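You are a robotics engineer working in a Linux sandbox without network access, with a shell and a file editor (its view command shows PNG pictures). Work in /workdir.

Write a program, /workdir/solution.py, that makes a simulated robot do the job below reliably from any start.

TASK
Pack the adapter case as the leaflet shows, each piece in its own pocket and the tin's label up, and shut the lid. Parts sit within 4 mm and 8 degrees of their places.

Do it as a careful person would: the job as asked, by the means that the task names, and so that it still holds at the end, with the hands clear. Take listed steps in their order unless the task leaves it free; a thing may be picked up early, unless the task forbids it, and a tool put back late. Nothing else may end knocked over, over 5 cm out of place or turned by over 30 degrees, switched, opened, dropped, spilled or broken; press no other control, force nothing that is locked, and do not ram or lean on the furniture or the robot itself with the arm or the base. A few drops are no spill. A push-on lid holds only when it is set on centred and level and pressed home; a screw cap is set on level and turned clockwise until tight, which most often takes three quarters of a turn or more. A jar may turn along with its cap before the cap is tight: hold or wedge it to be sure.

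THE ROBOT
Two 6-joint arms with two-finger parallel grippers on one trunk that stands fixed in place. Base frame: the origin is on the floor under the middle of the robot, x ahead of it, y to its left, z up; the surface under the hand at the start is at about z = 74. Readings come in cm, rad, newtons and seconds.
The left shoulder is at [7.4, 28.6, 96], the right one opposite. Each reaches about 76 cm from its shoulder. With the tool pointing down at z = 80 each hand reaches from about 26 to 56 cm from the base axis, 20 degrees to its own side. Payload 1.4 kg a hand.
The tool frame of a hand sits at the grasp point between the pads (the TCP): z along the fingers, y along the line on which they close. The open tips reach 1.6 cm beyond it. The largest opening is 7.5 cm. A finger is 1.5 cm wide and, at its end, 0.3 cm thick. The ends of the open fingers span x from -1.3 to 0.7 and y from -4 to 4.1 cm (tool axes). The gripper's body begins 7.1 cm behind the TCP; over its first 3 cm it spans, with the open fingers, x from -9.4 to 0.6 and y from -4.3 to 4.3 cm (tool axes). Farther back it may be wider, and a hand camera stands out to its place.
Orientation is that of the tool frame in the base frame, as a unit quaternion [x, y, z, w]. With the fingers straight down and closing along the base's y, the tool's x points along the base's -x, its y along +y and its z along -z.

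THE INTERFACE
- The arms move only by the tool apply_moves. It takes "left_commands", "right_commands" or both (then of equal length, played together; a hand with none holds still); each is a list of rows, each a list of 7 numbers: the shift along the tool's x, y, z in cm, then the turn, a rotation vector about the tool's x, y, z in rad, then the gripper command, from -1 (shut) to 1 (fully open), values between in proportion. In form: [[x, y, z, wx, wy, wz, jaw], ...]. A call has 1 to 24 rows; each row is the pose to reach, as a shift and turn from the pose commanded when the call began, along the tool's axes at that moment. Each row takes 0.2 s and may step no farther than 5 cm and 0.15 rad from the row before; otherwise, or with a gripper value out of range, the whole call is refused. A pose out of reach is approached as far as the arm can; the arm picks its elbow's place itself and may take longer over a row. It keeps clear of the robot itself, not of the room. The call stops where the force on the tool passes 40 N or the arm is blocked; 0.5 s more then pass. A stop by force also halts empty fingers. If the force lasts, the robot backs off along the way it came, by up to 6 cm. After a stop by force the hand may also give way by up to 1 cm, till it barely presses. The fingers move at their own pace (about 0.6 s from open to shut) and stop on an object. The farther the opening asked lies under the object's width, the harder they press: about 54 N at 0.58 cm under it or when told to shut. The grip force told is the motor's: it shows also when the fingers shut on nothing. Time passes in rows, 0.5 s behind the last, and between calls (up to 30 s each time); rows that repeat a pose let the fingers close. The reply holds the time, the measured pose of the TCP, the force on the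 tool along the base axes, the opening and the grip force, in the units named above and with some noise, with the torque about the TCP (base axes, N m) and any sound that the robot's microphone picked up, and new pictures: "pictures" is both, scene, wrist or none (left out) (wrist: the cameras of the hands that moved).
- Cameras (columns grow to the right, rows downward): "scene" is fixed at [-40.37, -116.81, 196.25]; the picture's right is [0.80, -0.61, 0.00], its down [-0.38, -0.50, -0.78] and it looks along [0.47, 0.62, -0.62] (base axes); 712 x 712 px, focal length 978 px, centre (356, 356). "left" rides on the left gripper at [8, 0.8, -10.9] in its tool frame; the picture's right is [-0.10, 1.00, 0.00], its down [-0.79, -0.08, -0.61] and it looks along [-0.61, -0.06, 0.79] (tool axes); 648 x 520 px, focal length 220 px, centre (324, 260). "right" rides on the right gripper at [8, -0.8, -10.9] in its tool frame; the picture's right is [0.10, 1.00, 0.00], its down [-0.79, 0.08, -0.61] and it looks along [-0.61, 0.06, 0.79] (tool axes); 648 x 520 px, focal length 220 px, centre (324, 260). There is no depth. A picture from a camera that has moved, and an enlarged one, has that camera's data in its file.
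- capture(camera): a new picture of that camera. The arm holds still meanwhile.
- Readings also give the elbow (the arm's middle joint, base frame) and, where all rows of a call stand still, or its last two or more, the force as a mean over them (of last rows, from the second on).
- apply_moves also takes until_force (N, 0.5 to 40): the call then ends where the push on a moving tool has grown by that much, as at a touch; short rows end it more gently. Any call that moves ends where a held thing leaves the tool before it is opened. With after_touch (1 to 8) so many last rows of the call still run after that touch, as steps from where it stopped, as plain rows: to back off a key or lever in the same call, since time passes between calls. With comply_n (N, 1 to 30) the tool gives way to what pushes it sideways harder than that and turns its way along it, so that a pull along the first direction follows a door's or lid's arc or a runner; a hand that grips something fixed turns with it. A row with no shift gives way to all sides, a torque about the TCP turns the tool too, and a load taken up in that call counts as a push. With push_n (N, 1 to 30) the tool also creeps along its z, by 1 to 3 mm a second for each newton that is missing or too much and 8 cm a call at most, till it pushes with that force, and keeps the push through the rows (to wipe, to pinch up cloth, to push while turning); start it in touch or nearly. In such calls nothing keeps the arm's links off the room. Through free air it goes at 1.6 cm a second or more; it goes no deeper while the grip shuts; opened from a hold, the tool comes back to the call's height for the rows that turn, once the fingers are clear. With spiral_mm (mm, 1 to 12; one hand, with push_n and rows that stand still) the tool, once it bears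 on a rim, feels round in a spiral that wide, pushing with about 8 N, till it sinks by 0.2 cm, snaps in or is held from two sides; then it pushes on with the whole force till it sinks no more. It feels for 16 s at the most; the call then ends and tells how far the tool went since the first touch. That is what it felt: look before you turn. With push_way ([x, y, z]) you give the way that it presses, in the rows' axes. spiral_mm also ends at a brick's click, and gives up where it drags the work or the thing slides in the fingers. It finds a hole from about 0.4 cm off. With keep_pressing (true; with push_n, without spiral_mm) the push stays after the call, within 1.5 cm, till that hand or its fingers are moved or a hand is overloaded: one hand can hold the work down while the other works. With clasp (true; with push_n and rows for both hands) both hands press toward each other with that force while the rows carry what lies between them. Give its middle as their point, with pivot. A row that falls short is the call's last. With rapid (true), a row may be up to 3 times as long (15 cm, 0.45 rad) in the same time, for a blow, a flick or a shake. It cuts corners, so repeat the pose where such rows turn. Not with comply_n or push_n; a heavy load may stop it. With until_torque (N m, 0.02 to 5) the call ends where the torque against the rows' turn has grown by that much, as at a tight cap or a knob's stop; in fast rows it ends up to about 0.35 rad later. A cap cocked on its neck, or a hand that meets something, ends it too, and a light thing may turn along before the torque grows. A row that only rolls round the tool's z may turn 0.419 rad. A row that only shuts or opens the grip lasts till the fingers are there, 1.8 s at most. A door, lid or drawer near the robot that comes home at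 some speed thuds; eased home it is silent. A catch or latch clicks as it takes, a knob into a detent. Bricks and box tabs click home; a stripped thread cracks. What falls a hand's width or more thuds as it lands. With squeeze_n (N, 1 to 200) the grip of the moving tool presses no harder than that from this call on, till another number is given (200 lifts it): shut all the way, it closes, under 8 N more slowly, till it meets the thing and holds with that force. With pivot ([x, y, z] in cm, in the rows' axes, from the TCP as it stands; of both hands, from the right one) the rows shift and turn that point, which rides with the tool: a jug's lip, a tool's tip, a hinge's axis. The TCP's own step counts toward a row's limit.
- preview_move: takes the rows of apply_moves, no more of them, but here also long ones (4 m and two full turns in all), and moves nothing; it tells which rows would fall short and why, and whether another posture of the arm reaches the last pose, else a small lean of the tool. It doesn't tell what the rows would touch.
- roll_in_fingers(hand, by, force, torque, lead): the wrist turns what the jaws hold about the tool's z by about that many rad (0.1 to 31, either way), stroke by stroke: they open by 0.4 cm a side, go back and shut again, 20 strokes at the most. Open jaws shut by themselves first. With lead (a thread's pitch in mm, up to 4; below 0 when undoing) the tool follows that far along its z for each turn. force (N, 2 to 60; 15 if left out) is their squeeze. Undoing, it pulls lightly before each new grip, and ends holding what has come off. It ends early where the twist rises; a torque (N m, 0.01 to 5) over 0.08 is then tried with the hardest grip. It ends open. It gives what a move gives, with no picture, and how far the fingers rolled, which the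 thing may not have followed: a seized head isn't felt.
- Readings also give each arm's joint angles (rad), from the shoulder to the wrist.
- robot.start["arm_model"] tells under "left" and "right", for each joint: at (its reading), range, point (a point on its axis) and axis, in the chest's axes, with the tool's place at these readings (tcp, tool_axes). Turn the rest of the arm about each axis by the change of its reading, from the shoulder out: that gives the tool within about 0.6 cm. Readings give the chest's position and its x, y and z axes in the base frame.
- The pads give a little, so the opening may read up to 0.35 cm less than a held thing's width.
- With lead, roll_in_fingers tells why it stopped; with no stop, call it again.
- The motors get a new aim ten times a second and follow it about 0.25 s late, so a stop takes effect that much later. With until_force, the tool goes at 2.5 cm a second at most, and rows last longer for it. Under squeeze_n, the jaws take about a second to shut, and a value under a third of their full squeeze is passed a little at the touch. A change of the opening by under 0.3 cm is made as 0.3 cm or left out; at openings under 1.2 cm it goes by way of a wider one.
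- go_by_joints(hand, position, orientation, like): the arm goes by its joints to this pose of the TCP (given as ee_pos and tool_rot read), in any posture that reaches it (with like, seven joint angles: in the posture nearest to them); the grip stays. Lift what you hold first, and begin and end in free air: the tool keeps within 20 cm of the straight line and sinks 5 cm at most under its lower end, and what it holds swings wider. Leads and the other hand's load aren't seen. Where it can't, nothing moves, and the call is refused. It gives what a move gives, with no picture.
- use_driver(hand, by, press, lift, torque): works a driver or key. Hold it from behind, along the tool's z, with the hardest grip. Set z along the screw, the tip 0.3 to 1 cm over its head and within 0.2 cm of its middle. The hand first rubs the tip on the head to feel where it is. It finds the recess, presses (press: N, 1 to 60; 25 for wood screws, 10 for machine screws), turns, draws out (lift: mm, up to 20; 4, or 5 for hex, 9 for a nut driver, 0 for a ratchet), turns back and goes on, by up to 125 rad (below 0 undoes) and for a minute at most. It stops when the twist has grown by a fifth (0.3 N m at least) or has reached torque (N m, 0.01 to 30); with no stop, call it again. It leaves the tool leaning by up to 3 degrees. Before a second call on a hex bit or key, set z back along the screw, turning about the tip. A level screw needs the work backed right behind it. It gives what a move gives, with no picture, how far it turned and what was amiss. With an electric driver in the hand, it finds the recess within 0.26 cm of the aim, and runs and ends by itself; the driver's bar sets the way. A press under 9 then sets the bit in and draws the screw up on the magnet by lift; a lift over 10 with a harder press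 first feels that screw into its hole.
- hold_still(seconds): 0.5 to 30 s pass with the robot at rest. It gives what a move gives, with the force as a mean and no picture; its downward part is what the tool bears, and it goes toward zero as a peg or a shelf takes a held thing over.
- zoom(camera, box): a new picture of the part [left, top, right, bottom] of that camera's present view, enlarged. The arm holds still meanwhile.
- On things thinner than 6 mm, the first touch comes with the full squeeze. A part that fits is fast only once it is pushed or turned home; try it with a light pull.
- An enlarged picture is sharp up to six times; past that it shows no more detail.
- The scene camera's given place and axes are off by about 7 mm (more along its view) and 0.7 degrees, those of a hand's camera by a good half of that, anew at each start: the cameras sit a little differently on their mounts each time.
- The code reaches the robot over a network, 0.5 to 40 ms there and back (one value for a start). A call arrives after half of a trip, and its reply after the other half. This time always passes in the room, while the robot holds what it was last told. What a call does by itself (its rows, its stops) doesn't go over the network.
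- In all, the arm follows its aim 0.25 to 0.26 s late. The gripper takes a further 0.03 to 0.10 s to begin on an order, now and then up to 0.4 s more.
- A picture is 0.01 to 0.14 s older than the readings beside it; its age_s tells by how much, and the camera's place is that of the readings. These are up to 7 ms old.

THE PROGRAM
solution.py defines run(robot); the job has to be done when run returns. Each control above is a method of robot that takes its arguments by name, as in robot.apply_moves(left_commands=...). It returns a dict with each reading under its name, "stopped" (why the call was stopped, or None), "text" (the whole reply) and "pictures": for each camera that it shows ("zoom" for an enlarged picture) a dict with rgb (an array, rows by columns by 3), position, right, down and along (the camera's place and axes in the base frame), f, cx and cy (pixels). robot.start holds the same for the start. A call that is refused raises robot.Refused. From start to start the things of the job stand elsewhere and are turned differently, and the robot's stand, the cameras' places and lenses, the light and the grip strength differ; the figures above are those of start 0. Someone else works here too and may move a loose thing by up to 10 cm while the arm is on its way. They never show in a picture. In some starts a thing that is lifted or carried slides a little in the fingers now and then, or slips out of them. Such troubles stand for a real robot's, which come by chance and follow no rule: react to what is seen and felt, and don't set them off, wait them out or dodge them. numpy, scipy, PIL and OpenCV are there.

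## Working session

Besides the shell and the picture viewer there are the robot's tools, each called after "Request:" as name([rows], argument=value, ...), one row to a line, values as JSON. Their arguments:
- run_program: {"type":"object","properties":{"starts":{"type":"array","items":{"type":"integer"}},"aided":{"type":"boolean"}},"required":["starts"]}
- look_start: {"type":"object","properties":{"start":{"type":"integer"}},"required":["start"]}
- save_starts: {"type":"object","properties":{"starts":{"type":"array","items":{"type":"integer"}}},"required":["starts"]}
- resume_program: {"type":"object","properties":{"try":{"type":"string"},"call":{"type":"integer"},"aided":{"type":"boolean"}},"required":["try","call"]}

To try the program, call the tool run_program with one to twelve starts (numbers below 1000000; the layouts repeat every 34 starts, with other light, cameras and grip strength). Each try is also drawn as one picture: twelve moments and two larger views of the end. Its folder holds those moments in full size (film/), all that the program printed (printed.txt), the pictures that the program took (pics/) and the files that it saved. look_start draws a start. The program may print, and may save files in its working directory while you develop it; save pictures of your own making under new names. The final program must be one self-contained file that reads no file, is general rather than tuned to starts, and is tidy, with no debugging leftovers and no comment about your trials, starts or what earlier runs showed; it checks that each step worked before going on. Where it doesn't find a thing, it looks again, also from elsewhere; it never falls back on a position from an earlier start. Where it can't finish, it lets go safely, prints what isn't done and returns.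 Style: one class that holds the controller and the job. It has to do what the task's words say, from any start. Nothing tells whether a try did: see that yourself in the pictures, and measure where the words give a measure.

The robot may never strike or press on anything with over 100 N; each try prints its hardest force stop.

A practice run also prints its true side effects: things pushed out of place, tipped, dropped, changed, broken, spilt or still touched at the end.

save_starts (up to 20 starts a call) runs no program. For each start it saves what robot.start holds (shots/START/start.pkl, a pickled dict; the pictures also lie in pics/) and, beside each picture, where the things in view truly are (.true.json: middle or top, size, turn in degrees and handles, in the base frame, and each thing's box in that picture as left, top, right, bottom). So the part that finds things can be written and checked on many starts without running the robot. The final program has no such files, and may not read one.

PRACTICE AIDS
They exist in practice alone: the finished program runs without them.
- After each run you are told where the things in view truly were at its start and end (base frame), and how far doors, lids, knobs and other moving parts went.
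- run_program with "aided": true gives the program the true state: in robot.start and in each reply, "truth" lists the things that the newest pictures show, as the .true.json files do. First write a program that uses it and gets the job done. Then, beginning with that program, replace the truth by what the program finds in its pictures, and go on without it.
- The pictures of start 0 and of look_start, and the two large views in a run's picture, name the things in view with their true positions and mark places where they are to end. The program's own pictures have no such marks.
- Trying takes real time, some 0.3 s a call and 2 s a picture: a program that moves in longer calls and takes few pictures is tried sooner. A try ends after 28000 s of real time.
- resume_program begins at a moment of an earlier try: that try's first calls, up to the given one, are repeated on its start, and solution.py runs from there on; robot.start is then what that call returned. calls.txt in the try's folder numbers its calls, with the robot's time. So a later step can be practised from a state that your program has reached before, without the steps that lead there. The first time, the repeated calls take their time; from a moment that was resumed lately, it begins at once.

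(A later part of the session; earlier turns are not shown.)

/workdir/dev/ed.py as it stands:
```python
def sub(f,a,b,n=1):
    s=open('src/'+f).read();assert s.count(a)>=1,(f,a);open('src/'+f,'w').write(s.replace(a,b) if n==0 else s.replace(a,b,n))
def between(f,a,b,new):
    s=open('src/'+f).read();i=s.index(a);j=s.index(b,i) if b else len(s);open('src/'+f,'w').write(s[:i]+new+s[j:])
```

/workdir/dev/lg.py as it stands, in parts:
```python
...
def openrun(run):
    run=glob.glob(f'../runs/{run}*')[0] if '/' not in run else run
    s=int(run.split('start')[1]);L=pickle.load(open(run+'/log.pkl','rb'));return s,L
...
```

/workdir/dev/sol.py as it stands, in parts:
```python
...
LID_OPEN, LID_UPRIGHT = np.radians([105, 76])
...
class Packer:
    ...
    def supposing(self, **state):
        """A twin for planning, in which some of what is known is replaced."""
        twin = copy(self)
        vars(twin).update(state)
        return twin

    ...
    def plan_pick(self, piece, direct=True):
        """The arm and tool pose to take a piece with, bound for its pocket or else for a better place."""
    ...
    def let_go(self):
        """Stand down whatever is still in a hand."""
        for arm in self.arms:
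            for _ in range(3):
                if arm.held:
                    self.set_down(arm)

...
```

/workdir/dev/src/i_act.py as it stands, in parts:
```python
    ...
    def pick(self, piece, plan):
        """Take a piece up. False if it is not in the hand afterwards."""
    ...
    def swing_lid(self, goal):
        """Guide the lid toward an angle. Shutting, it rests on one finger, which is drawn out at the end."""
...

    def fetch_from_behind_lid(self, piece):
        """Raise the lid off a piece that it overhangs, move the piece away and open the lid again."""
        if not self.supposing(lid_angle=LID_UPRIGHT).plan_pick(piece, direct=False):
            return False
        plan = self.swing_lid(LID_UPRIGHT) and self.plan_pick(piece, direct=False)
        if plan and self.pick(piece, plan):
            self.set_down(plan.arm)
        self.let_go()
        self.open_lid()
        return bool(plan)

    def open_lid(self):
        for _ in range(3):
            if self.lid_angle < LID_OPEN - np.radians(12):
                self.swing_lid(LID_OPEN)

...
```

```bash
cd /workdir/dev; python - <<'E'
from ed import *
between('i_act.py',"    def fetch_from_behind_lid","    def open_lid",'''    def fetch_from_behind_lid(self, piece):
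        """Raise the lid off a piece that it overhangs, move the piece away and open the lid again.

        False if that gave no way to the piece and the case is still where it was.
        """
        if not self.supposing(lid_angle=LID_UPRIGHT).plan_pick(piece, direct=False):
            return False
        case = self.case()
        plan = self.swing_lid(LID_UPRIGHT) and self.plan_pick(piece, direct=False)
        if plan and self.pick(piece, plan):
            self.let_go()
        self.open_lid()
        return bool(plan) or norm(self.case() - case) > 1

''')
sub('i_act.py',"""        if plan and self.pick(piece, plan):
            self.let_go()
""","""        if plan:
            self.pick(piece, plan)
            self.let_go()
""")
E
./build.sh hook_log.py; cat > sum.sh <<'E'
#!/bin/bash
for d in /workdir/runs/$1*; do r=$(basename $d); echo "== $r"; grep -v "fit_piece\|  view\|held \[\|servo\|sight_case\|   seat\|grasp .* True\|release .* True\|pick .* True\|place .* True\|plan_pick .*tilt\|let_go\|slow route\|sight_piece\|stops so far[^']*'\]$" $d/trace.txt | awk '!/TRUTH moved/ {print; next} {n=split($0,a,/[][]/); split(a[2],p," "); split(a[4],q," "); if (((p[1]-q[1])^2+(p[2]-q[2])^2>1.5 || $NF>5 && $NF!="None") && $0 !~ /lid/) print}' | sed 's/^ *//; s/array//g; s/np.float64//g; s/  */ /g' | cut -c1-105 | uniq | head -${2:-30}; done
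E
chmod +x sum.sh
```

```text
1727 ../solution.py
```

Request:
run_program(starts=[62,46,42,66,58,84], aided=true)

```text
start 62: the program ran to its end; ended at 961 s after 511 calls; force stops 0; side effects: none; picture: runs/028_start62/film.png
truly, at the start (base frame, cm): adapter case middle [51.9, -8.4, 75.3], turned 151.0 degrees; large pilot ring middle [58.9, 14.0, 75.1], turned 115.0 degrees; large drive hub middle [71.7, 11.6, 76.1], turned 88.0 degrees; small pilot ring middle [39.9, 27.8, 75.1], turned -121.0 degrees; small drive hub middle [49.5, 16.8, 75.9], turned 54.0 degrees; red injector sleeve middle [34.1, -25.7, 75.6], turned 69.0 degrees; yellow injector sleeve middle [32.7, -32.4, 75.6], turned -25.0 degrees; purple injector sleeve middle [62.1, -30.8, 75.6], turned -102.0 degrees; blue injector sleeve middle [59.0, -25.6, 75.6], turned -121.0 degrees; brass adapter middle [46.4, -37.6, 76.1], turned -54.0 degrees; brass adapter middle [45.9, -23.8, 76.1], turned -156.0 degrees; seal tin middle [39.5, 16.1, 75.3], turned 104.0 degrees; adapter case lid middle [46.0, -19.0, 83.3], turned to 105.0 degrees (shut 0.0, open 105.0)
truly, at the end (base frame, cm): adapter case middle [51.9, -8.4, 75.3], turned 151.0 degrees; large pilot ring middle [56.3, -14.2, 76.1], turned 100.0 degrees; small pilot ring middle [59.6, -8.5, 76.1], turned -166.0 degrees; red injector sleeve middle [51.2, -12.1, 76.4], turned -163.0 degrees; yellow injector sleeve middle [48.5, -10.6, 76.4], turned -47.0 degrees; brass adapter middle [52.0, -4.4, 76.9], turned -52.0 degrees; seal tin middle [47.1, -1.8, 76.3], turned 89.0 degrees; yellow square plug middle [34.0, 62.3, 74.8], turned 180.0 degrees; blue square plug middle [39.0, 62.3, 74.8],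 turned 180.0 degrees; red square plug middle [44.0, 62.3, 74.8], turned 180.0 degrees; o-ring carton middle [46.5, -64.5, 74.8], turned -96.0 degrees; green square plug middle [49.0, 62.3, 74.8], turned 180.0 degrees; nozzle carton middle [55.5, -64.5, 74.9], turned -82.0 degrees
truly, parts that move: adapter case lid turns from 0 (shut) to 105 (open) degrees: 105 at the start, -0 to 105 on the way, -0 at the end

start 46: the program ran to its end; ended at 4336 s after 3264 calls; force stops 9, the hardest at 45 N; side effects: none; picture: runs/028_start46/film.png
truly, at the start (base frame, cm): adapter case middle [50.2, 4.4, 75.3], turned 92.0 degrees; large pilot ring middle [60.1, 38.4, 75.1], turned -99.0 degrees; large drive hub middle [32.6, 21.8, 76.1], turned 174.0 degrees; small pilot ring middle [50.9, 28.3, 75.1], turned -7.0 degrees; small drive hub middle [67.0, 30.7, 75.9], turned 50.0 degrees; red injector sleeve middle [55.0, -13.9, 75.6], turned -73.0 degrees; yellow injector sleeve middle [28.1, -23.4, 75.6], turned 69.0 degrees; purple injector sleeve middle [36.1, -11.8, 75.6], turned -42.0 degrees; blue injector sleeve middle [34.3, 3.0, 75.6], turned -50.0 degrees; brass adapter middle [49.7, -12.2, 76.1], turned -53.0 degrees; brass adapter middle [23.6, -2.6, 76.1], turned -141.0 degrees; seal tin middle [24.7, 25.6, 75.3], turned 119.0 degrees; adapter case lid middle [38.0, 3.9, 83.3], turned to 105.0 degrees (shut 0.0, open 105.0); leaflet middle [72.0, -14.1, 87.3], turned -97.0 degrees; o-ring carton middle [36.5, -49.5, 74.8], turned -96.0 degrees
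truly, at the end (base frame, cm): adapter case middle [53.9, 19.7, 75.3], turned 47.0 degrees; large drive hub middle [47.0, 16.7, 77.1], turned -179.0 degrees; small pilot ring middle [52.0, 12.2, 76.1], turned -89.0 degrees; small drive hub middle [51.9, 12.2, 76.9], turned -37.0 degrees; red injector sleeve middle [50.4, 21.3, 76.4], turned -59.0 degrees; yellow injector sleeve middle [52.5, 23.5, 76.4], turned 4.0 degrees; purple injector sleeve middle [54.8, 26.0, 76.4], turned -19.0 degrees; blue injector sleeve middle [34.6, 16.6, 75.4], turned 75.0 degrees; brass adapter middle [55.7, 16.2, 76.9], turned -34.0 degrees; brass adapter middle [47.5, 0.8, 74.9], turned 172.0 degrees; seal tin middle [45.5, 1.0, 76.4], turned -118.0 degrees; o-ring carton middle [36.5, -49.5, 74.8], turned -96.0 degrees; adapter case lid middle [48.5, 24.8, 84.7], turned to 69.6 degrees (shut 0.0, open 105.0); brown mailer left inner wall middle [33.0, -61.9, 74.1], turned to -0.0 degrees (shut 90.0, open 0.0); nozzle carton middle [45.5, -49.5, 74.9], turned -82.0 degrees; brown mailer left wall top middle [33.0, -65.0, 74.1], turned to -0.0 degrees (shut 90.0, open 0.0)
truly, parts that move: adapter case lid turns from 0 (shut) to 105 (open) degrees: 105 at the start, 69.6 to 105 on the way, 69.6 at the end; brown mailer left inner wall turns from 90 (shut) to 0 (open) degrees: -0 at the start, -0 to -0 on the way, -0 at the end; brown mailer left wall top turns from 90 (shut) to 0 (open) degrees: -0 at the start, -0 to -0 on the way, -0 at the end; brown mailer left lid wing turns from 90 (shut) to 0 (open) degrees: 0 at the start, 0 to 0 on the way, 0 at the end
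Not done: blue sleeve not packed, second adapter not packed, tin not packed, lid not shut

start 42: the program ran to its end; ended at 1059 s after 526 calls; force stops 0; side effects: none; picture: runs/028_start42/film.png
truly, at the start (base frame, cm): adapter case middle [46.5, 15.8, 75.3], turned -93.0 degrees; large pilot ring middle [57.7, 34.2, 75.1], turned -72.0 degrees; large drive hub middle [30.3, 12.1, 76.1], turned -69.0 degrees; small pilot ring middle [38.8, 36.4, 75.1], turned 106.0 degrees; red injector sleeve middle [48.4, -27.7, 75.6], turned 103.0 degrees; yellow injector sleeve middle [33.0, 3.9, 75.6], turned -18.0 degrees; purple injector sleeve middle [50.2, -22.2, 75.6], turned 80.0 degrees; blue injector sleeve middle [46.0, -3.9, 75.6], turned -23.0 degrees; brass adapter middle [34.2, -9.7, 76.1], turned -94.0 degrees; brass adapter middle [38.1, -9.1, 76.1], turned 121.0 degrees; seal tin middle [38.4, 47.7, 75.3], turned -75.0 degrees; o-ring carton middle [41.5, -49.5, 74.8], turned -96.0 degrees; nozzle carton middle [50.5, -49.5, 74.9], turned -82.0 degrees; brown mailer left inner wall middle [38.0, -61.9, 74.1], turned to -0.0 degrees (shut 90.0, open 0.0); brown mailer left wall top middle [38.0, -65.0, 74.1], turned to -0.0 degrees (shut 90.0, open 0.0); brown mailer left front ear middle [30.1, -69.3, 74.1], turned to -0.0 degrees (shut 90.0, open 0.0)
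truly, at the end (base frame, cm): adapter case middle [46.5, 15.8, 75.3], turned -93.0 degrees; large pilot ring middle [49.9, 22.4, 76.1], turned -127.0 degrees; large drive hub middle [49.9, 22.5, 77.1], turned -116.0 degrees; small pilot ring middle [43.2, 22.8, 76.1], turned 118.0 degrees; red injector sleeve middle [50.2, 16.8, 76.4], turned 151.0 degrees; yellow injector sleeve middle [50.0, 13.7, 76.4], turned -81.0 degrees; purple injector sleeve middle [49.9, 10.3, 76.4], turned 129.0 degrees; blue injector sleeve middle [49.6, 6.7, 76.4], turned -63.0 degrees; brass adapter middle [42.9, 14.2, 76.9], turned -89.0 degrees; brass adapter middle [43.0, 17.4, 76.9], turned 58.0 degrees; seal tin middle [42.7, 8.6, 76.3], turned -137.0 degrees; o-ring carton middle [41.5, -49.5, 74.8], turned -96.0 degrees; brown mailer left inner wall middle [38.0, -61.9, 74.1], turned to -0.0 degrees (shut 90.0, open 0.0); nozzle carton middle [50.5, -49.5, 74.9], turned -82.0 degrees; brown mailer left wall top middle [38.0, -65.0, 74.1], turned to -0.0 degrees (shut 90.0, open 0.0); brown mailer left front ear middle [30.1, -69.3, 74.1], turned to -0.0 degrees (shut 90.0, open 0.0)
truly, parts that move: brown mailer left inner wall turns from 90 (shut) to 0 (open) degrees: -0 at the start, -0 to -0 on the way, -0 at the end; brown mailer left wall top turns from 90 (shut) to 0 (open) degrees: -0 at the start, -0 to -0 on the way, -0 at the end; brown mailer left front ear turns from 90 (shut) to 0 (open) degrees: -0 at the start, -0 to -0 on the way, -0 at the end; adapter case lid turns from 0 (shut) to 105 (open) degrees: 105 at the start, 105 to 105 on the way, 105 at the end; brown mailer left outer wall turns from 90 (shut) to 0 (open) degrees: -0 at the start, -0 to -0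 on the way, -0 at the end
Not done: small hub not packed, lid not shut

start 66: the program ran to its end; ended at 1847 s after 921 calls; force stops 0; side effects: none; picture: runs/028_start66/film.png
truly, at the start (base frame, cm): adapter case middle [48.0, 9.5, 75.3], turned -179.0 degrees; large pilot ring middle [57.1, 43.5, 75.1], turned -163.0 degrees; large drive hub middle [34.8, 29.7, 76.1], turned 80.0 degrees; small pilot ring middle [30.9, 44.5, 75.1], turned -26.0 degrees; small drive hub middle [41.1, 22.0, 75.9], turned -71.0 degrees; red injector sleeve middle [24.1, -14.1, 75.6], turned 159.0 degrees; yellow injector sleeve middle [39.6, -11.9, 75.6], turned -136.0 degrees; purple injector sleeve middle [53.2, -6.3, 75.6], turned -123.0 degrees; blue injector sleeve middle [41.6, -28.3, 75.6], turned -87.0 degrees; brass adapter middle [33.3, -13.2, 76.1], turned -51.0 degrees; brass adapter middle [29.1, -1.2, 76.1], turned -36.0 degrees; seal tin middle [46.6, 30.2, 75.3], turned -102.0 degrees; adapter case lid middle [48.2, -2.6, 83.3], turned to 105.0 degrees (shut 0.0, open 105.0)
truly, at the end (base frame, cm): adapter case middle [48.0, 9.5, 75.3], turned -179.0 degrees; large pilot ring middle [54.8, 6.7, 76.1], turned 101.0 degrees; large drive hub middle [54.7, 6.7, 77.1], turned 74.0 degrees; small pilot ring middle [54.6, 13.4, 76.1], turned 152.0 degrees; small drive hub middle [54.6, 13.4, 76.9], turned -77.0 degrees; red injector sleeve middle [49.3, 5.9, 76.4], turned -130.0 degrees; yellow injector sleeve middle [46.2, 5.9, 76.4], turned -98.0 degrees; blue injector sleeve middle [39.1, 5.7, 76.4], turned 64.0 degrees; brass adapter middle [46.1, 13.2, 76.9], turned -119.0 degrees; brass adapter middle [49.3, 13.2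, 76.9], turned 10.0 degrees; seal tin middle [40.5, 12.8, 76.3], turned -55.0 degrees; o-ring carton middle [36.5, -54.5, 74.8], turned -96.0 degrees; nozzle carton middle [45.5, -54.5, 74.9], turned -82.0 degrees; brown mailer left inner wall middle [33.0, -66.9, 74.1], turned to -0.0 degrees (shut 90.0, open 0.0); brown mailer left wall top middle [33.0, -70.0, 74.1], turned to -0.0 degrees (shut 90.0, open 0.0); brown mailer left outer wall middle [33.0, -73.3, 74.1], turned to -0.0 degrees (shut 90.0, open 0.0)
truly, parts that move: adapter case lid turns from 0 (shut) to 105 (open) degrees: 105 at the start, -0 to 105 on the way, -0 at the end; brown mailer left inner wall turns from 90 (shut) to 0 (open) degrees: -0 at the start, -0 to -0 on the way, -0 at the end; brown mailer left wall top turns from 90 (shut) to 0 (open) degrees: -0 at the start, -0 to -0 on the way, -0 at the end; brown mailer left outer wall turns from 90 (shut) to 0 (open) degrees: -0 at the start, -0 to -0 on the way, -0 at the end

start 58: the program ran to its end; ended at 631 s after 360 calls; force stops 0; side effects: none; picture: runs/028_start58/film.png
truly, at the start (base frame, cm): adapter case middle [61.4, 19.7, 75.3], turned 155.0 degrees; large pilot ring middle [40.6, 17.4, 75.1], turned -87.0 degrees; large drive hub middle [26.5, 49.8, 76.1], turned 116.0 degrees; small pilot ring middle [29.3, 36.4, 75.1], turned 160.0 degrees; small drive hub middle [60.8, 35.4, 75.9], turned -152.0 degrees; red injector sleeve middle [36.4, 2.4, 75.6], turned -14.0 degrees; yellow injector sleeve middle [53.5, -19.5, 75.6], turned -138.0 degrees; purple injector sleeve middle [29.4, -14.0, 75.6], turned 29.0 degrees; blue injector sleeve middle [31.9, -8.7, 75.6], turned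 -55.0 degrees; brass adapter middle [32.6, -3.5, 76.1], turned -176.0 degrees; brass adapter middle [51.5, -6.3, 76.1], turned -34.0 degrees; seal tin middle [48.0, 44.1, 75.3], turned 17.0 degrees; adapter case lid middle [56.3, 8.7, 83.3], turned to 105.0 degrees (shut 0.0, open 105.0)
truly, at the end (base frame, cm): adapter case middle [61.4, 19.7, 75.3], turned 155.0 degrees; large pilot ring middle [66.3, 14.2, 76.1], turned -105.0 degrees; large drive hub middle [66.2, 14.2, 77.1], turned 31.0 degrees; small pilot ring middle [69.1, 20.2, 76.1], turned 96.0 degrees; red injector sleeve middle [61.0, 15.9, 76.4], turned 6.0 degrees; yellow injector sleeve middle [58.2, 17.2, 76.4], turned -124.0 degrees; purple injector sleeve middle [55.1, 18.6, 76.4], turned 86.0 degrees; blue injector sleeve middle [51.8, 20.2, 76.4], turned -20.0 degrees; brass adapter middle [61.3, 23.7, 76.9], turned -133.0 degrees; brass adapter middle [64.2, 22.4, 76.9], turned -22.0 degrees; seal tin middle [56.2, 25.9, 76.3], turned -1.0 degrees; o-ring carton middle [36.5, -49.5, 74.8], turned -96.0 degrees; nozzle carton middle [45.5, -49.5, 74.9], turned -82.0 degrees; brown mailer left inner wall middle [33.0, -61.9, 74.1], turned to -0.0 degrees (shut 90.0, open 0.0); brown mailer left wall top middle [33.0, -65.0, 74.1], turned to -0.0 degrees (shut 90.0, open 0.0); brown mailer left outer wall middle [33.0, -68.2, 74.1], turned to -0.0 degrees (shut 90.0, open 0.0)
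truly, parts that move: adapter case lid turns from 0 (shut) to 105 (open) degrees: 105 at the start, -0 to 105 on the way, -0 at the end; brown mailer left inner wall turns from 90 (shut) to 0 (open) degrees: -0 at the start, -0 to -0 on the way, -0 at the end; brown mailer left wall top turns from 90 (shut) to 0 (open) degrees: -0 at the start, -0 to -0 on the way, -0 at the end; brown mailer left outer wall turns from 90 (shut) to 0 (open) degrees: -0 at the start, -0 to -0 on the way, -0 at the end

start 84: the program ran to its end; ended at 862 s after 497 calls; force stops 0; side effects: none; picture: runs/028_start84/film.png
truly, at the start (base frame, cm): adapter case middle [49.1, 8.3, 75.3], turned -168.0 degrees; large pilot ring middle [55.2, 38.2, 75.1], turned 101.0 degrees; large drive hub middle [36.2, 29.3, 76.1], turned 92.0 degrees; small pilot ring middle [46.3, 33.8, 75.1], turned -87.0 degrees; small drive hub middle [24.2, 38.4, 75.9], turned 80.0 degrees; red injector sleeve middle [29.6, -3.5, 75.6], turned -14.0 degrees; yellow injector sleeve middle [55.0, -5.2, 75.6], turned 6.0 degrees; purple injector sleeve middle [42.4, -33.7, 75.6], turned 92.0 degrees; blue injector sleeve middle [52.2, -22.0, 75.6], turned -107.0 degrees; brass adapter middle [67.1, 0.7, 76.1], turned 73.0 degrees; brass adapter middle [30.5, 17.3, 76.1], turned 170.0 degrees; seal tin middle [48.5, 23.8, 75.3], turned 28.0 degrees; adapter case lid middle [51.6, -3.6, 83.3], turned to 105.0 degrees (shut 0.0, open 105.0); leaflet middle [70.6, -28.0, 87.3], turned -89.0 degrees
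truly, at the end (base frame, cm): adapter case middle [47.3, 9.1, 75.3], turned -169.0 degrees; large drive hub middle [54.4, 7.5, 77.1], turned 87.0 degrees; small pilot ring middle [53.2, 14.1, 76.1], turned 148.0 degrees; small drive hub middle [53.2, 14.1, 76.9], turned -22.0 degrees; red injector sleeve middle [49.0, 5.9, 76.4], turned 40.0 degrees; purple injector sleeve middle [42.7, 4.6, 76.4], turned 124.0 degrees; brass adapter middle [44.8, 12.4, 76.9], turned -149.0 degrees; seal tin middle [39.3, 11.1, 76.3], turned 38.0 degrees; o-ring carton middle [36.5, -54.5, 74.8], turned -96.0 degrees; nozzle carton middle [45.5, -54.5, 74.9], turned -82.0 degrees; brown mailer left inner wall middle [33.0, -66.9, 74.1], turned to -0.0 degrees (shut 90.0, open 0.0); brown mailer left wall top middle [33.0, -70.0, 74.1], turned to -0.0 degrees (shut 90.0, open 0.0); blue square plug middle [29.0, 72.3, 74.8], turned 180.0 degrees; red square plug middle [34.0, 72.3, 74.8], turned 180.0 degrees; brown mailer left outer wall middle [33.0, -73.2, 74.1], turned to -0.0 degrees (shut 90.0, open 0.0); brown mailer left front ear middle [25.1, -74.3, 74.1], turned to -0.0 degrees (shut 90.0, open 0.0)
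truly, parts that move: adapter case lid turns from 0 (shut) to 105 (open) degrees: 105 at the start, -0 to 105 on the way, -0 at the end; brown mailer left inner wall turns from 90 (shut) to 0 (open) degrees: -0 at the start, -0 to -0 on the way, -0 at the end; brown mailer left wall top turns from 90 (shut) to 0 (open) degrees: -0 at the start, -0 to -0 on the way, -0 at the end; brown mailer left outer wall turns from 90 (shut) to 0 (open) degrees: -0 at the start, -0 to -0 on the way, -0 at the end; brown mailer left front ear turns from 90 (shut) to 0 (open) degrees: -0 at the start, -0 to -0 on the way, -0 at the end
```

```bash
/workdir/dev/sum.sh 028
```

```text
== 028_start42
pick_out ['small hub'] ('0.47', ([28.5, 15. , 74.9]), '0.01') 10.1s
search ['small hub'] True 31.8s
survey [] True 114.9s
pick ['small hub'] False 16.8s
pick_out ['small hub'] ('0.47', ([21.4, 25.2, 75.7]), '0.24') 6.0s
search ['small hub'] True 22.4s
pick ['small hub'] False 10.8s
pick_out ['small hub'] ('0.26', ([21. , 17.2, 76.1]), '0.06') 15.2s
pick_out ['small hub'] ('0.19', ([20.1, -9.2, 75.5]), '0.17') 16.0s
pick_out ['small hub'] ('0.38', ([50.4, 60.3, 75.2]), '-0.03') 17.0s
pick_out ['small hub'] ('0.00', False, False) 0.6s
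pick_out ['small hub'] ('0.26', ([65.4, 21.8, 74.6]), '-0.17') 15.9s
pick_out ['small hub'] ('0.52', ([ 13.7, -31.1, 75.7]), '-0.14') 5.5s
search ['small hub'] True 130.4s
plan_pick ['small hub'] None 0.0s
fetch_from_behind_lid ['small hub'] False 0.0s
plan_drag ['small hub'] (-inf, None) 0.2s
drag_case ['small hub'] False 0.2s
pick_out ['small hub'] ('0.30', ([ 19.6, -19.5, 75.6]), '-0.00') 5.7s
pick_out ['small hub'] ('0.27', ([52.8, 58.7, 75.8]), '0.05') 6.3s
pick_out ['small hub'] ('0.37', ([ 17.2, -48.2, 75.9]), '0.08') 6.7s
pick_out ['small hub'] ('0.39', ([43.3, 60.2, 75.3]), '-0.05') 18.8s
pick_out ['small hub'] ('0.00', False, False) 0.5s
pick_out ['small hub'] ('0.34', ([51.2, 27.9, 75.9]), '-0.07') 16.0s
pick_out ['small hub'] ('0.27', ([65.1, 22.3, 75.3]), '-0.15') 15.3s
pick_out ['small hub'] ('0.30', ([50.1, 27.7, 75.2]), '-0.11') 4.7s
pick_out ['small hub'] ('0.14', ([26. , 56.2, 75.4]), '-0.14') 5.5s
pick_out ['small hub'] ('0.00', False, False) 1.1s
search ['small hub'] False 188.8s
pick_out ['small hub'] ('0.53', ([ 13.6, -31. , 75.4]), '-0.15') 5.4s
== 028_start46
survey [] True 88.6s
plan_pick ['blue sleeve'] None 0.1s
plan_lid [] ('left', 10, 10, (11.57)) 0.4s
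sight_lid [] (None, (65.0)) 0.1s
swing_lid [] True 30.0s
TRUTH moved adapter case [50.2 4.4 75.3] [52.9 10.5 75.9] 4
TRUTH moved large pilot ring [47.4 -2.6 76.1] [48.4 4.5 76.4] 4
TRUTH moved large drive hub [47.5 -2.6 77.1] [48.4 4.4 77.4] 4
TRUTH moved small pilot ring [54. -2.3 76.1] [54.9 3.1 76.9] 4
TRUTH moved small drive hub [54. -2.2 76.9] [54.8 3.1 77.7] 4
TRUTH moved red injector sleeve [46.6 3.1 76.4] [49.1 10.1 76.7] 4
TRUTH moved yellow injector sleeve [46.5 6.1 76.4] [49.8 13.1 76.7] 4
TRUTH moved purple injector sleeve [46.4 9.5 76.4] [50.5 16.4 76.7] 4
TRUTH moved adapter case [52.9 10.5 75.9] [55.8 11.6 75.3] 0
TRUTH moved large pilot ring [48.4 4.5 76.4] [51.4 5.5 76.1] 0
TRUTH moved large drive hub [48.4 4.4 77.4] [51.3 5.5 77.1] 0
TRUTH moved small pilot ring [54.9 3.1 76.9] [58.1 4.2 76.1] 0
TRUTH moved small drive hub [54.8 3.1 77.7] [58. 4.2 76.9] 0
TRUTH moved red injector sleeve [49.1 10.1 76.7] [51.9 11.1 76.4] 0
TRUTH moved yellow injector sleeve [49.8 13.1 76.7] [52.6 14.2 76.4] 0
TRUTH moved purple injector sleeve [50.5 16.4 76.7] [53.2 17.5 76.4] 0
!! 473.9 apply_moves stopped in row 5 (right hand): the force on the tool passed its limit at 40 N (the r
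pick ['blue sleeve'] False 24.3s
plan_lid [] ('left', 13, 13, (14.57)) 0.4s
engage ['left'] False 1.1s
swing_lid [] False 2.4s
plan_lid [] ('left', 13, 13, (14.57)) 0.4s
engage ['left'] False 1.1s
swing_lid [] False 2.5s
plan_lid [] ('left', 13, 13, (14.57)) 0.5s
== 028_start58
survey [] True 119.9s
inspect [] True 28.7s
plan_lid [] ('left', 30, 32, (30.87)) 1.0s
!! 622.3 apply_moves None ['heard: click']
sight_lid [] (None, (0.0)) 0.1s
swing_lid [] True 32.0s
shut_lid [] True 32.0s
== 028_start62
survey [] True 105.1s
pick ['large hub'] False 34.4s
place ['left'] False 98.0s
find_case_again ['left'] True 7.1s
TRUTH moved small drive hub [49.5 16.8 75.9] [47.9 8.6 75.9] 0
pick ['small hub'] False 19.1s
pick_out ['small hub'] ('0.72', ([48. , 8.8, 75.6]), '1.00') 4.2s
search ['small hub'] True 16.0s
plan_pick ['blue sleeve'] None 0.0s
plan_lid [] ('right', 10, 10, (11.5)) 0.4s
sight_lid [] (None, (77.0)) 0.1s
swing_lid [] True 24.2s
plan_rest ['right'] ('tilt 48', ([ 50. , -32. , 75.6]), 'up 1.00') 0.3s
set_down ['right'] True 16.9s
plan_lid [] ('right', 10, 10, (11.57)) 0.9s
sight_lid [] (None, (105.0)) 0.0s
swing_lid [] True 19.8s
fetch_from_behind_lid ['blue sleeve'] True 84.3s
plan_pick ['first adapter'] None 0.1s
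plan_lid [] ('right', 10, 10, (11.49)) 0.4s
sight_lid [] (None, (77.0)) 0.1s
swing_lid [] True 22.4s
plan_rest ['right'] ('tilt 0', ([ 42. , -28. , 76.1]), 'up 1.00') 0.2s
set_down ['right'] True 13.2s
plan_lid [] ('right', 10, 10, (11.57)) 0.4s
sight_lid [] (None, (105.0)) 0.1s
swing_lid [] True 18.5s
fetch_from_behind_lid ['first adapter'] True 71.0s
inspect [] True 34.3s
plan_lid [] ('left', 30, 32, (30.6)) 0.8s
== 028_start66
survey [] True 110.0s
!! 142.5 apply_moves stopped in row 4 (left hand): the held thing left the tool; the commanded pose is no
engage ['left'] False 2.2s
place ['left'] False 2.3s
pick_out ['small ring'] ('0.70', ([30.5, 45.4, 75.1]), '1.00') 2.5s
search ['small ring'] True 11.7s
plan_pick ['purple sleeve'] None 0.1s
plan_lid [] ('right', 10, 10, (11.17)) 0.4s
sight_lid [] (None, (78.0)) 0.1s
swing_lid [] True 30.4s
plan_rest ['right'] ('tilt 15', ([ 54. , -12. , 75.6]), 'up 1.00') 0.4s
set_down ['right'] True 12.4s
plan_lid [] ('right', 9, 9, (10.17)) 0.4s
sight_lid [] (None, (105.0)) 0.1s
swing_lid [] True 22.2s
fetch_from_behind_lid ['purple sleeve'] True 86.9s
!! 613.5 apply_moves stopped in row 5 (left hand): the held thing left the tool; the commanded pose is no
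pick ['first adapter'] False 30.3s
pick_out ['first adapter'] ('0.41', ([33.9, -7.9, 74.9]), '0.01') 21.1s
pick_out ['first adapter'] ('0.51', ([34.2, -8. , 74.8]), '0.01') 3.7s
search ['first adapter'] True 43.2s
pick ['first adapter'] False 21.9s
pick_out ['first adapter'] ('0.65', ([29. , -1.3, 76.4]), '1.00') 7.6s
search ['first adapter'] True 15.9s
pick ['second adapter'] False 6.5s
pick_out ['second adapter'] ('0.37', ([34. , -8.1, 75.4]), '-0.02') 5.4s
pick_out ['second adapter'] ('0.50', ([34.1, -8. , 74.9]), '-0.01') 2.7s
search ['second adapter'] True 21.0s
plan_rest ['right'] ('tilt 29', ([ 34. , -12. , 74.9]), 'up -0.00') 0.1s
set_down ['right'] True 12.8s
== 028_start84
survey [] True 86.1s
plan_pick ['yellow sleeve'] None 0.0s
plan_lid [] ('right', 10, 10, (11.17)) 0.3s
sight_lid [] (None, (77.0)) 0.1s
swing_lid [] True 31.0s
pick ['yellow sleeve'] False 31.1s
plan_lid [] ('right', 10, 10, (11.17)) 0.5s
sight_lid [] (None, (105.0)) 0.1s
swing_lid [] True 23.5s
fetch_from_behind_lid ['yellow sleeve'] True 86.5s
plan_pick ['yellow sleeve'] None 0.1s
plan_lid [] ('right', 10, 10, (11.17)) 0.4s
sight_lid [] (None, (78.0)) 0.1s
swing_lid [] True 22.1s
plan_rest ['right'] ('tilt 49', ([ 54. , -12. , 75.6]), 'up 1.00') 0.2s
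set_down ['right'] True 12.8s
plan_lid [] ('right', 9, 9, (10.17)) 0.8s
sight_lid [] (None, (105.0)) 0.1s
swing_lid [] True 19.4s
fetch_from_behind_lid ['yellow sleeve'] True 82.1s
plan_pick ['first adapter'] None 0.0s
fetch_from_behind_lid ['first adapter'] False 0.0s
plan_drag ['first adapter'] ((2.1667154762934073), ([-3.51487592, 2.18288918, 0. ])) 0.8s
TRUTH moved adapter case [49.1 8.3 75.3] [47.3 9.1 75.3] 0
TRUTH moved large pilot ring [56.3 6.8 76.1] [54.4 7.4 76.1] 0
TRUTH moved large drive hub [56.3 6.8 77.1] [54.4 7.4 77.1] 0
TRUTH moved small pilot ring [55. 13.4 76.1] [53.2 14.1 76.1] 0
TRUTH moved small drive hub [54.9 13.4 76.9] [53.2 14.1 76.9] 0
TRUTH moved red injector sleeve [51. 5.1 76.4] [49.1 5.9 76.4] 0
TRUTH moved purple injector sleeve [44.7 3.7 76.4] [42.7 4.6 76.4] 0
```

View /workdir/runs/028_start42/film.png

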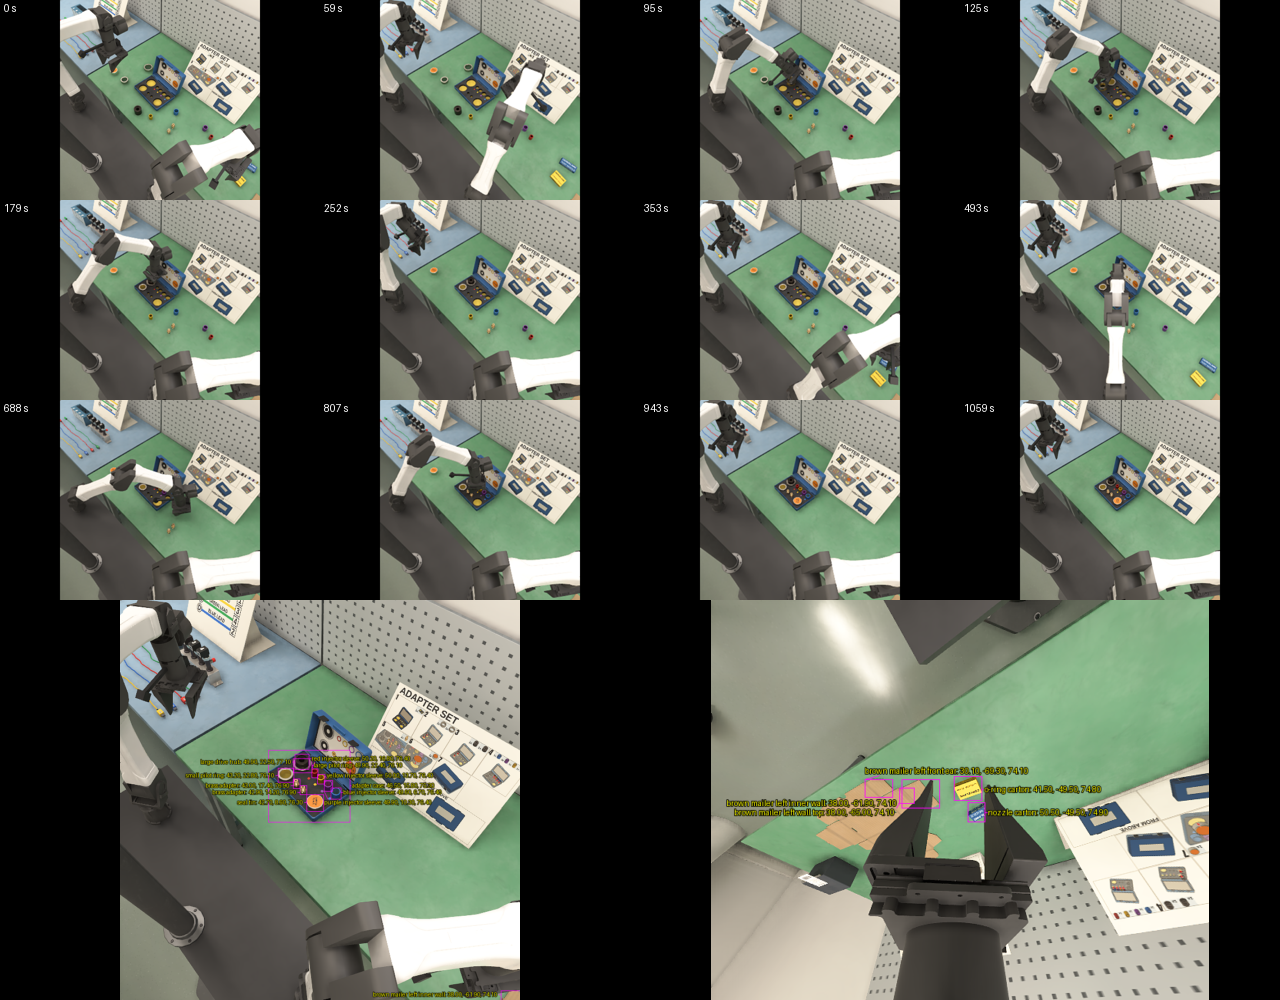

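```bash
cd /workdir/dev; python - <<'E'
from lg import *
s,L=openrun('028_start42')
for k,d in enumerate(L):
    t=[x for x in d['truth'] or [] if x['name']=='small drive hub']
    if t: print(k,d['tag'],d['piece'],t[0]['centre'],end='; ')
print();print([(p.name,p.pose is not None and p.pose[:3,3].round(1)) for p in L[14]['pieces'][:4]])
E
head -40 ../runs/028_start42/trace.txt | grep -v fit_piece | cut -c1-120
```

```text
47 wide small hub [63.8, 19.9, 75.9]; 49 pick small hub [63.8, 19.9, 75.9]; 54 pick small hub [63.8, 19.9, 75.9]; 66 pick small hub [63.8, 19.9, 75.9]; 75 pick small hub [63.8, 19.9, 75.9]; 76 pick small hub [63.8, 19.9, 75.9]; 77 wide small hub [63.8, 19.9, 75.9]; 81 wide small hub [63.8, 19.9, 75.9]; 90 place red sleeve [63.8, 19.9, 75.9]; 91 place red sleeve [63.8, 19.9, 75.9]; 93 place red sleeve [63.8, 19.9, 75.9]; 94 place red sleeve [63.8, 19.9, 75.9]; 96 place red sleeve [63.8, 19.9, 75.9]; 98 place red sleeve [63.8, 19.9, 75.9]; 168 wide small hub [63.8, 19.9, 75.9]; 170 pick small hub [63.8, 19.9, 75.9]; 174 pick small hub [63.8, 19.9, 75.9]; 176 pick small hub [63.8, 19.9, 75.9]; 194 wide small hub [63.8, 19.9, 75.9]; 197 pick small hub [63.8, 19.9, 75.9]; 
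[('large ring', False), ('small ring', array([38.7, 36.6, 75.1])), ('large hub', array([30.3, 12.3, 76.1])), ('small hub', array([28.5, 15. , 74.9]))]
  view 0 wide None left 6.1
  view 1 wide None left 8.4
  view 2 wide None left 10.8
  view 3 wide None left 12.9
  view 4 wide None right 18.8
  view 5 wide None right 21.2
  view 6 wide None right 23.7
  view 7 wide None right 25.9
  view 8 wide small hub right 52.1
  view 9 pick small hub right 52.1
   sight_piece ['right', 'small hub'] ('0.21', array([ 22.3, -14.2,  75.7]), '0.00') 4.3s
  view 10 pick small hub right 52.1
   pick_out ['small hub'] ('0.47', array([28.5, 15. , 74.9]), '0.01') 10.1s
   search ['small hub'] True 31.8s
   survey [] True 114.9s
   plan_pick ['large ring'] ('left', 'tilt 29', array([57.3, 33.9, 76.6])) 0.1s
  view 11 pick large ring left 69.0
  view 12 pick large ring left 72.6
```

```bash
cd /workdir/dev; python lg.py -n -w 028_start42 47,77,81,168,194,1; cp m0.png m1.png;  python lg.py -n 028_start42 49,54,75,76,170,174,176,197
```

```text
(no output)
```

View /workdir/dev/m1.png

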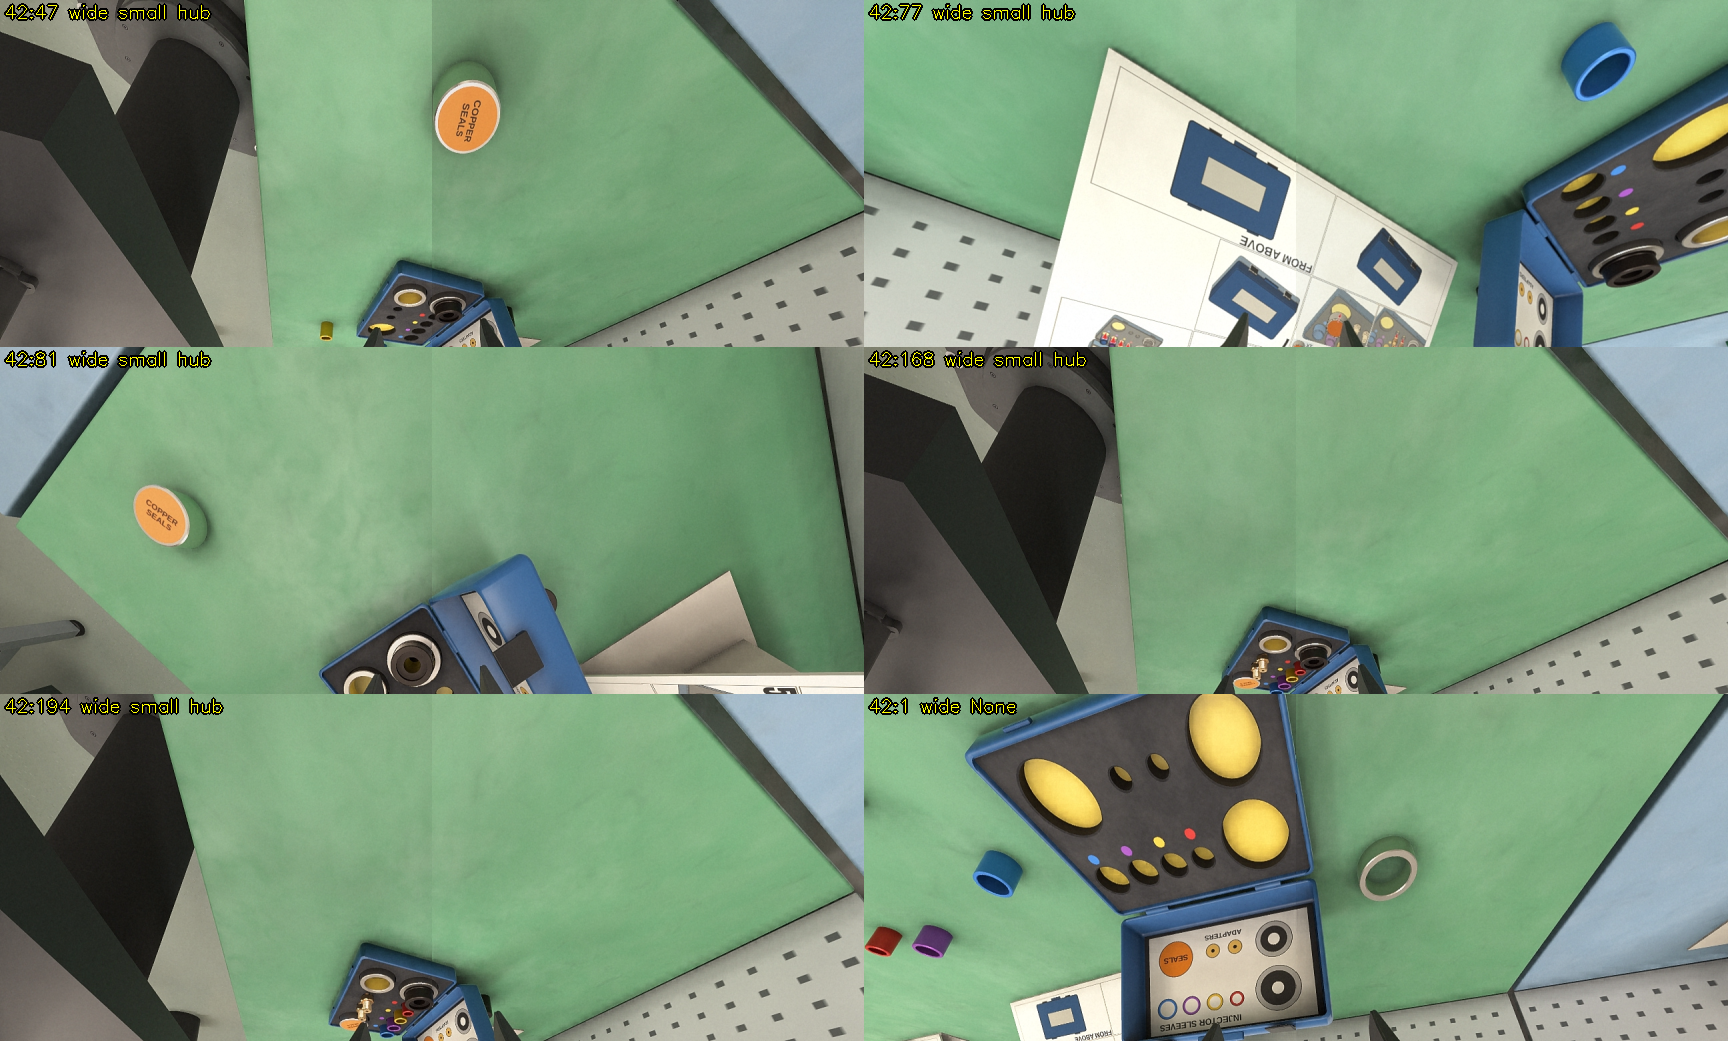

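View /workdir/dev/m0.png

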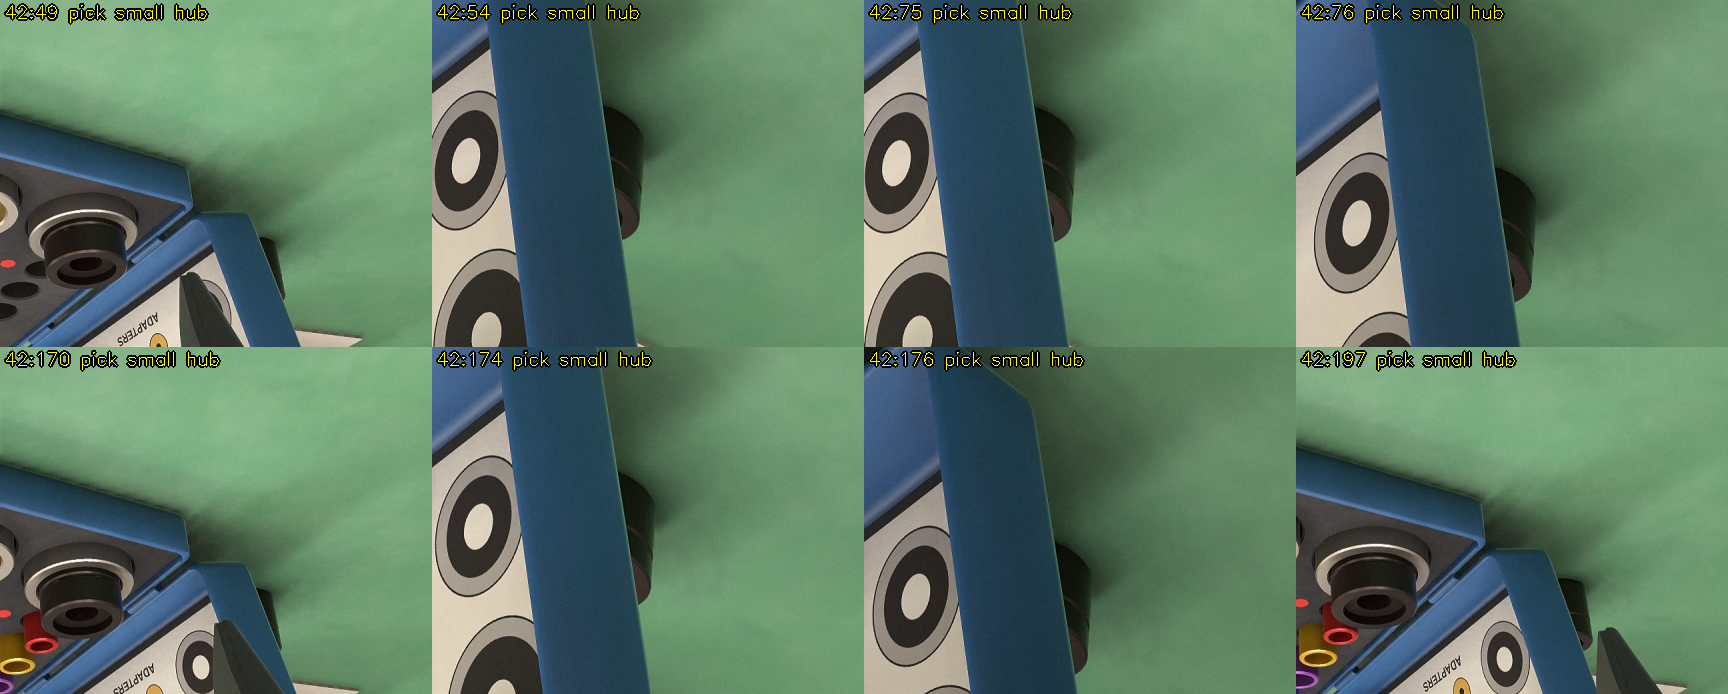

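```bash
cd /workdir/dev; n=$(grep -n "plan_pick \['blue sleeve'\] None" ../runs/028_start46/trace.txt | head -1 | cut -d: -f1); sed -n "$n,+42p" ../runs/028_start46/trace.txt | grep -v "fit_piece\|moved .*\(ring\|hub\|injector\)" | cut -c1-150; grep '!!' ../runs/028_start46/trace.txt | grep -v "None \['stops so" | cut -c1-140 | head -14
```

```text
   plan_pick ['blue sleeve'] None 0.1s
   plan_lid [] ('left', 10, 10, np.float64(11.57)) 0.4s
  view 82 wide None left 444.1
   TRUTH moved adapter case lid [38.   3.9 83.3] [41.6  4.1 84.7] None
  view 83 wide None left 458.9
   sight_lid [] (None, np.float64(65.0)) 0.1s
   swing_lid [] True 30.0s
   plan_pick ['blue sleeve'] ('right', 'tilt 0', array([33.9,  2.1, 77. ])) 0.8s
   TRUTH moved adapter case [50.2  4.4 75.3] [52.9 10.5 75.9] 4
   TRUTH moved adapter case lid [41.7  4.1 84.7] [40.5 13.3 82.9] None
  view 84 pick blue sleeve right 472.0
   TRUTH moved adapter case [52.9 10.5 75.9] [55.8 11.6 75.3] 0
   TRUTH moved adapter case lid [40.5 13.3 82.9] [46.9 13.4 84.6] None
   !! 473.9 apply_moves stopped in row 5 (right hand): the force on the tool passed its limit at 40 N (the readings are from after the stop); the comm
   !! 475.9 apply_moves None ['right hand out of reach, approached as far as the arm can: row 7 (row 7: joint 4 at its end (1 is at the shoulder); sho
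   pick ['blue sleeve'] False 24.3s
   let_go [] None 0.0s
   plan_lid [] ('left', 13, 13, np.float64(14.57)) 0.4s
   !! 477.0 apply_moves None ['stops so far: 1, the hardest at 40 N']
   !! 478.1 apply_moves None ['right hand out of reach, approached as far as the arm can: row 3 (row 3: joint 4 at its end (1 is at the shoulder); sho
   engage ['left'] False 1.1s
   swing_lid [] False 2.4s
   plan_lid [] ('left', 13, 13, np.float64(14.57)) 0.4s
   !! 479.2 apply_moves None ['stops so far: 1, the hardest at 40 N']
   !! 480.4 apply_moves None ['right hand out of reach, approached as far as the arm can: row 3 (row 3: joint 4 at its end (1 is at the shoulder); sho
   engage ['left'] False 1.1s
   swing_lid [] False 2.5s
   !! 473.9 apply_moves stopped in row 5 (right hand): the force on the tool passed its limit at 40 N (the readings are from after the stop)
   !! 475.9 apply_moves None ['right hand out of reach, approached as far as the arm can: row 7 (row 7: joint 4 at its end (1 is at the shou
   !! 478.1 apply_moves None ['right hand out of reach, approached as far as the arm can: row 3 (row 3: joint 4 at its end (1 is at the shou
   !! 480.4 apply_moves None ['right hand out of reach, approached as far as the arm can: row 3 (row 3: joint 4 at its end (1 is at the shou
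   !! 482.8 apply_moves None ['right hand out of reach, approached as far as the arm can: row 3 (row 3: joint 4 at its end (1 is at the shou
   !! 486.6 apply_moves None ['right hand out of reach, approached as far as the arm can: row 3 (row 3: joint 4 at its end (1 is at the shou
   !! 519.5 apply_moves None ['right hand out of reach, approached as far as the arm can: row 15 (row 15: joint 4 at its end (1 is at the sh
   !! 522.5 apply_moves None ['right hand out of reach, approached as far as the arm can: row 4 (row 4: joint 4 at its end (1 is at the shou
   !! 558.2 apply_moves None ['right hand out of reach, approached as far as the arm can: row 11 (row 11: joint 4 at its end (1 is at the sh
   !! 596.2 apply_moves None ['right hand out of reach, approached as far as the arm can: row 14 (row 14: joint 4 at its end (1 is at the sh
   !! 598.3 apply_moves None ['right hand out of reach, approached as far as the arm can: row 1 (row 1: joint 4 at its end (1 is at the shou
   !! 605.2 apply_moves None ['right hand out of reach, approached as far as the arm can: row 9 (row 9: joint 4 at its end (1 is at the shou
   !! 608.8 apply_moves None ['right hand out of reach, approached as far as the arm can: row 8 (row 8: joint 4 at its end (1 is at the shou
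   !! 642.0 apply_moves None ['right hand out of reach, approached as far as the arm can: row 14 (row 14: joint 4 at its end (1 is at the sh
```

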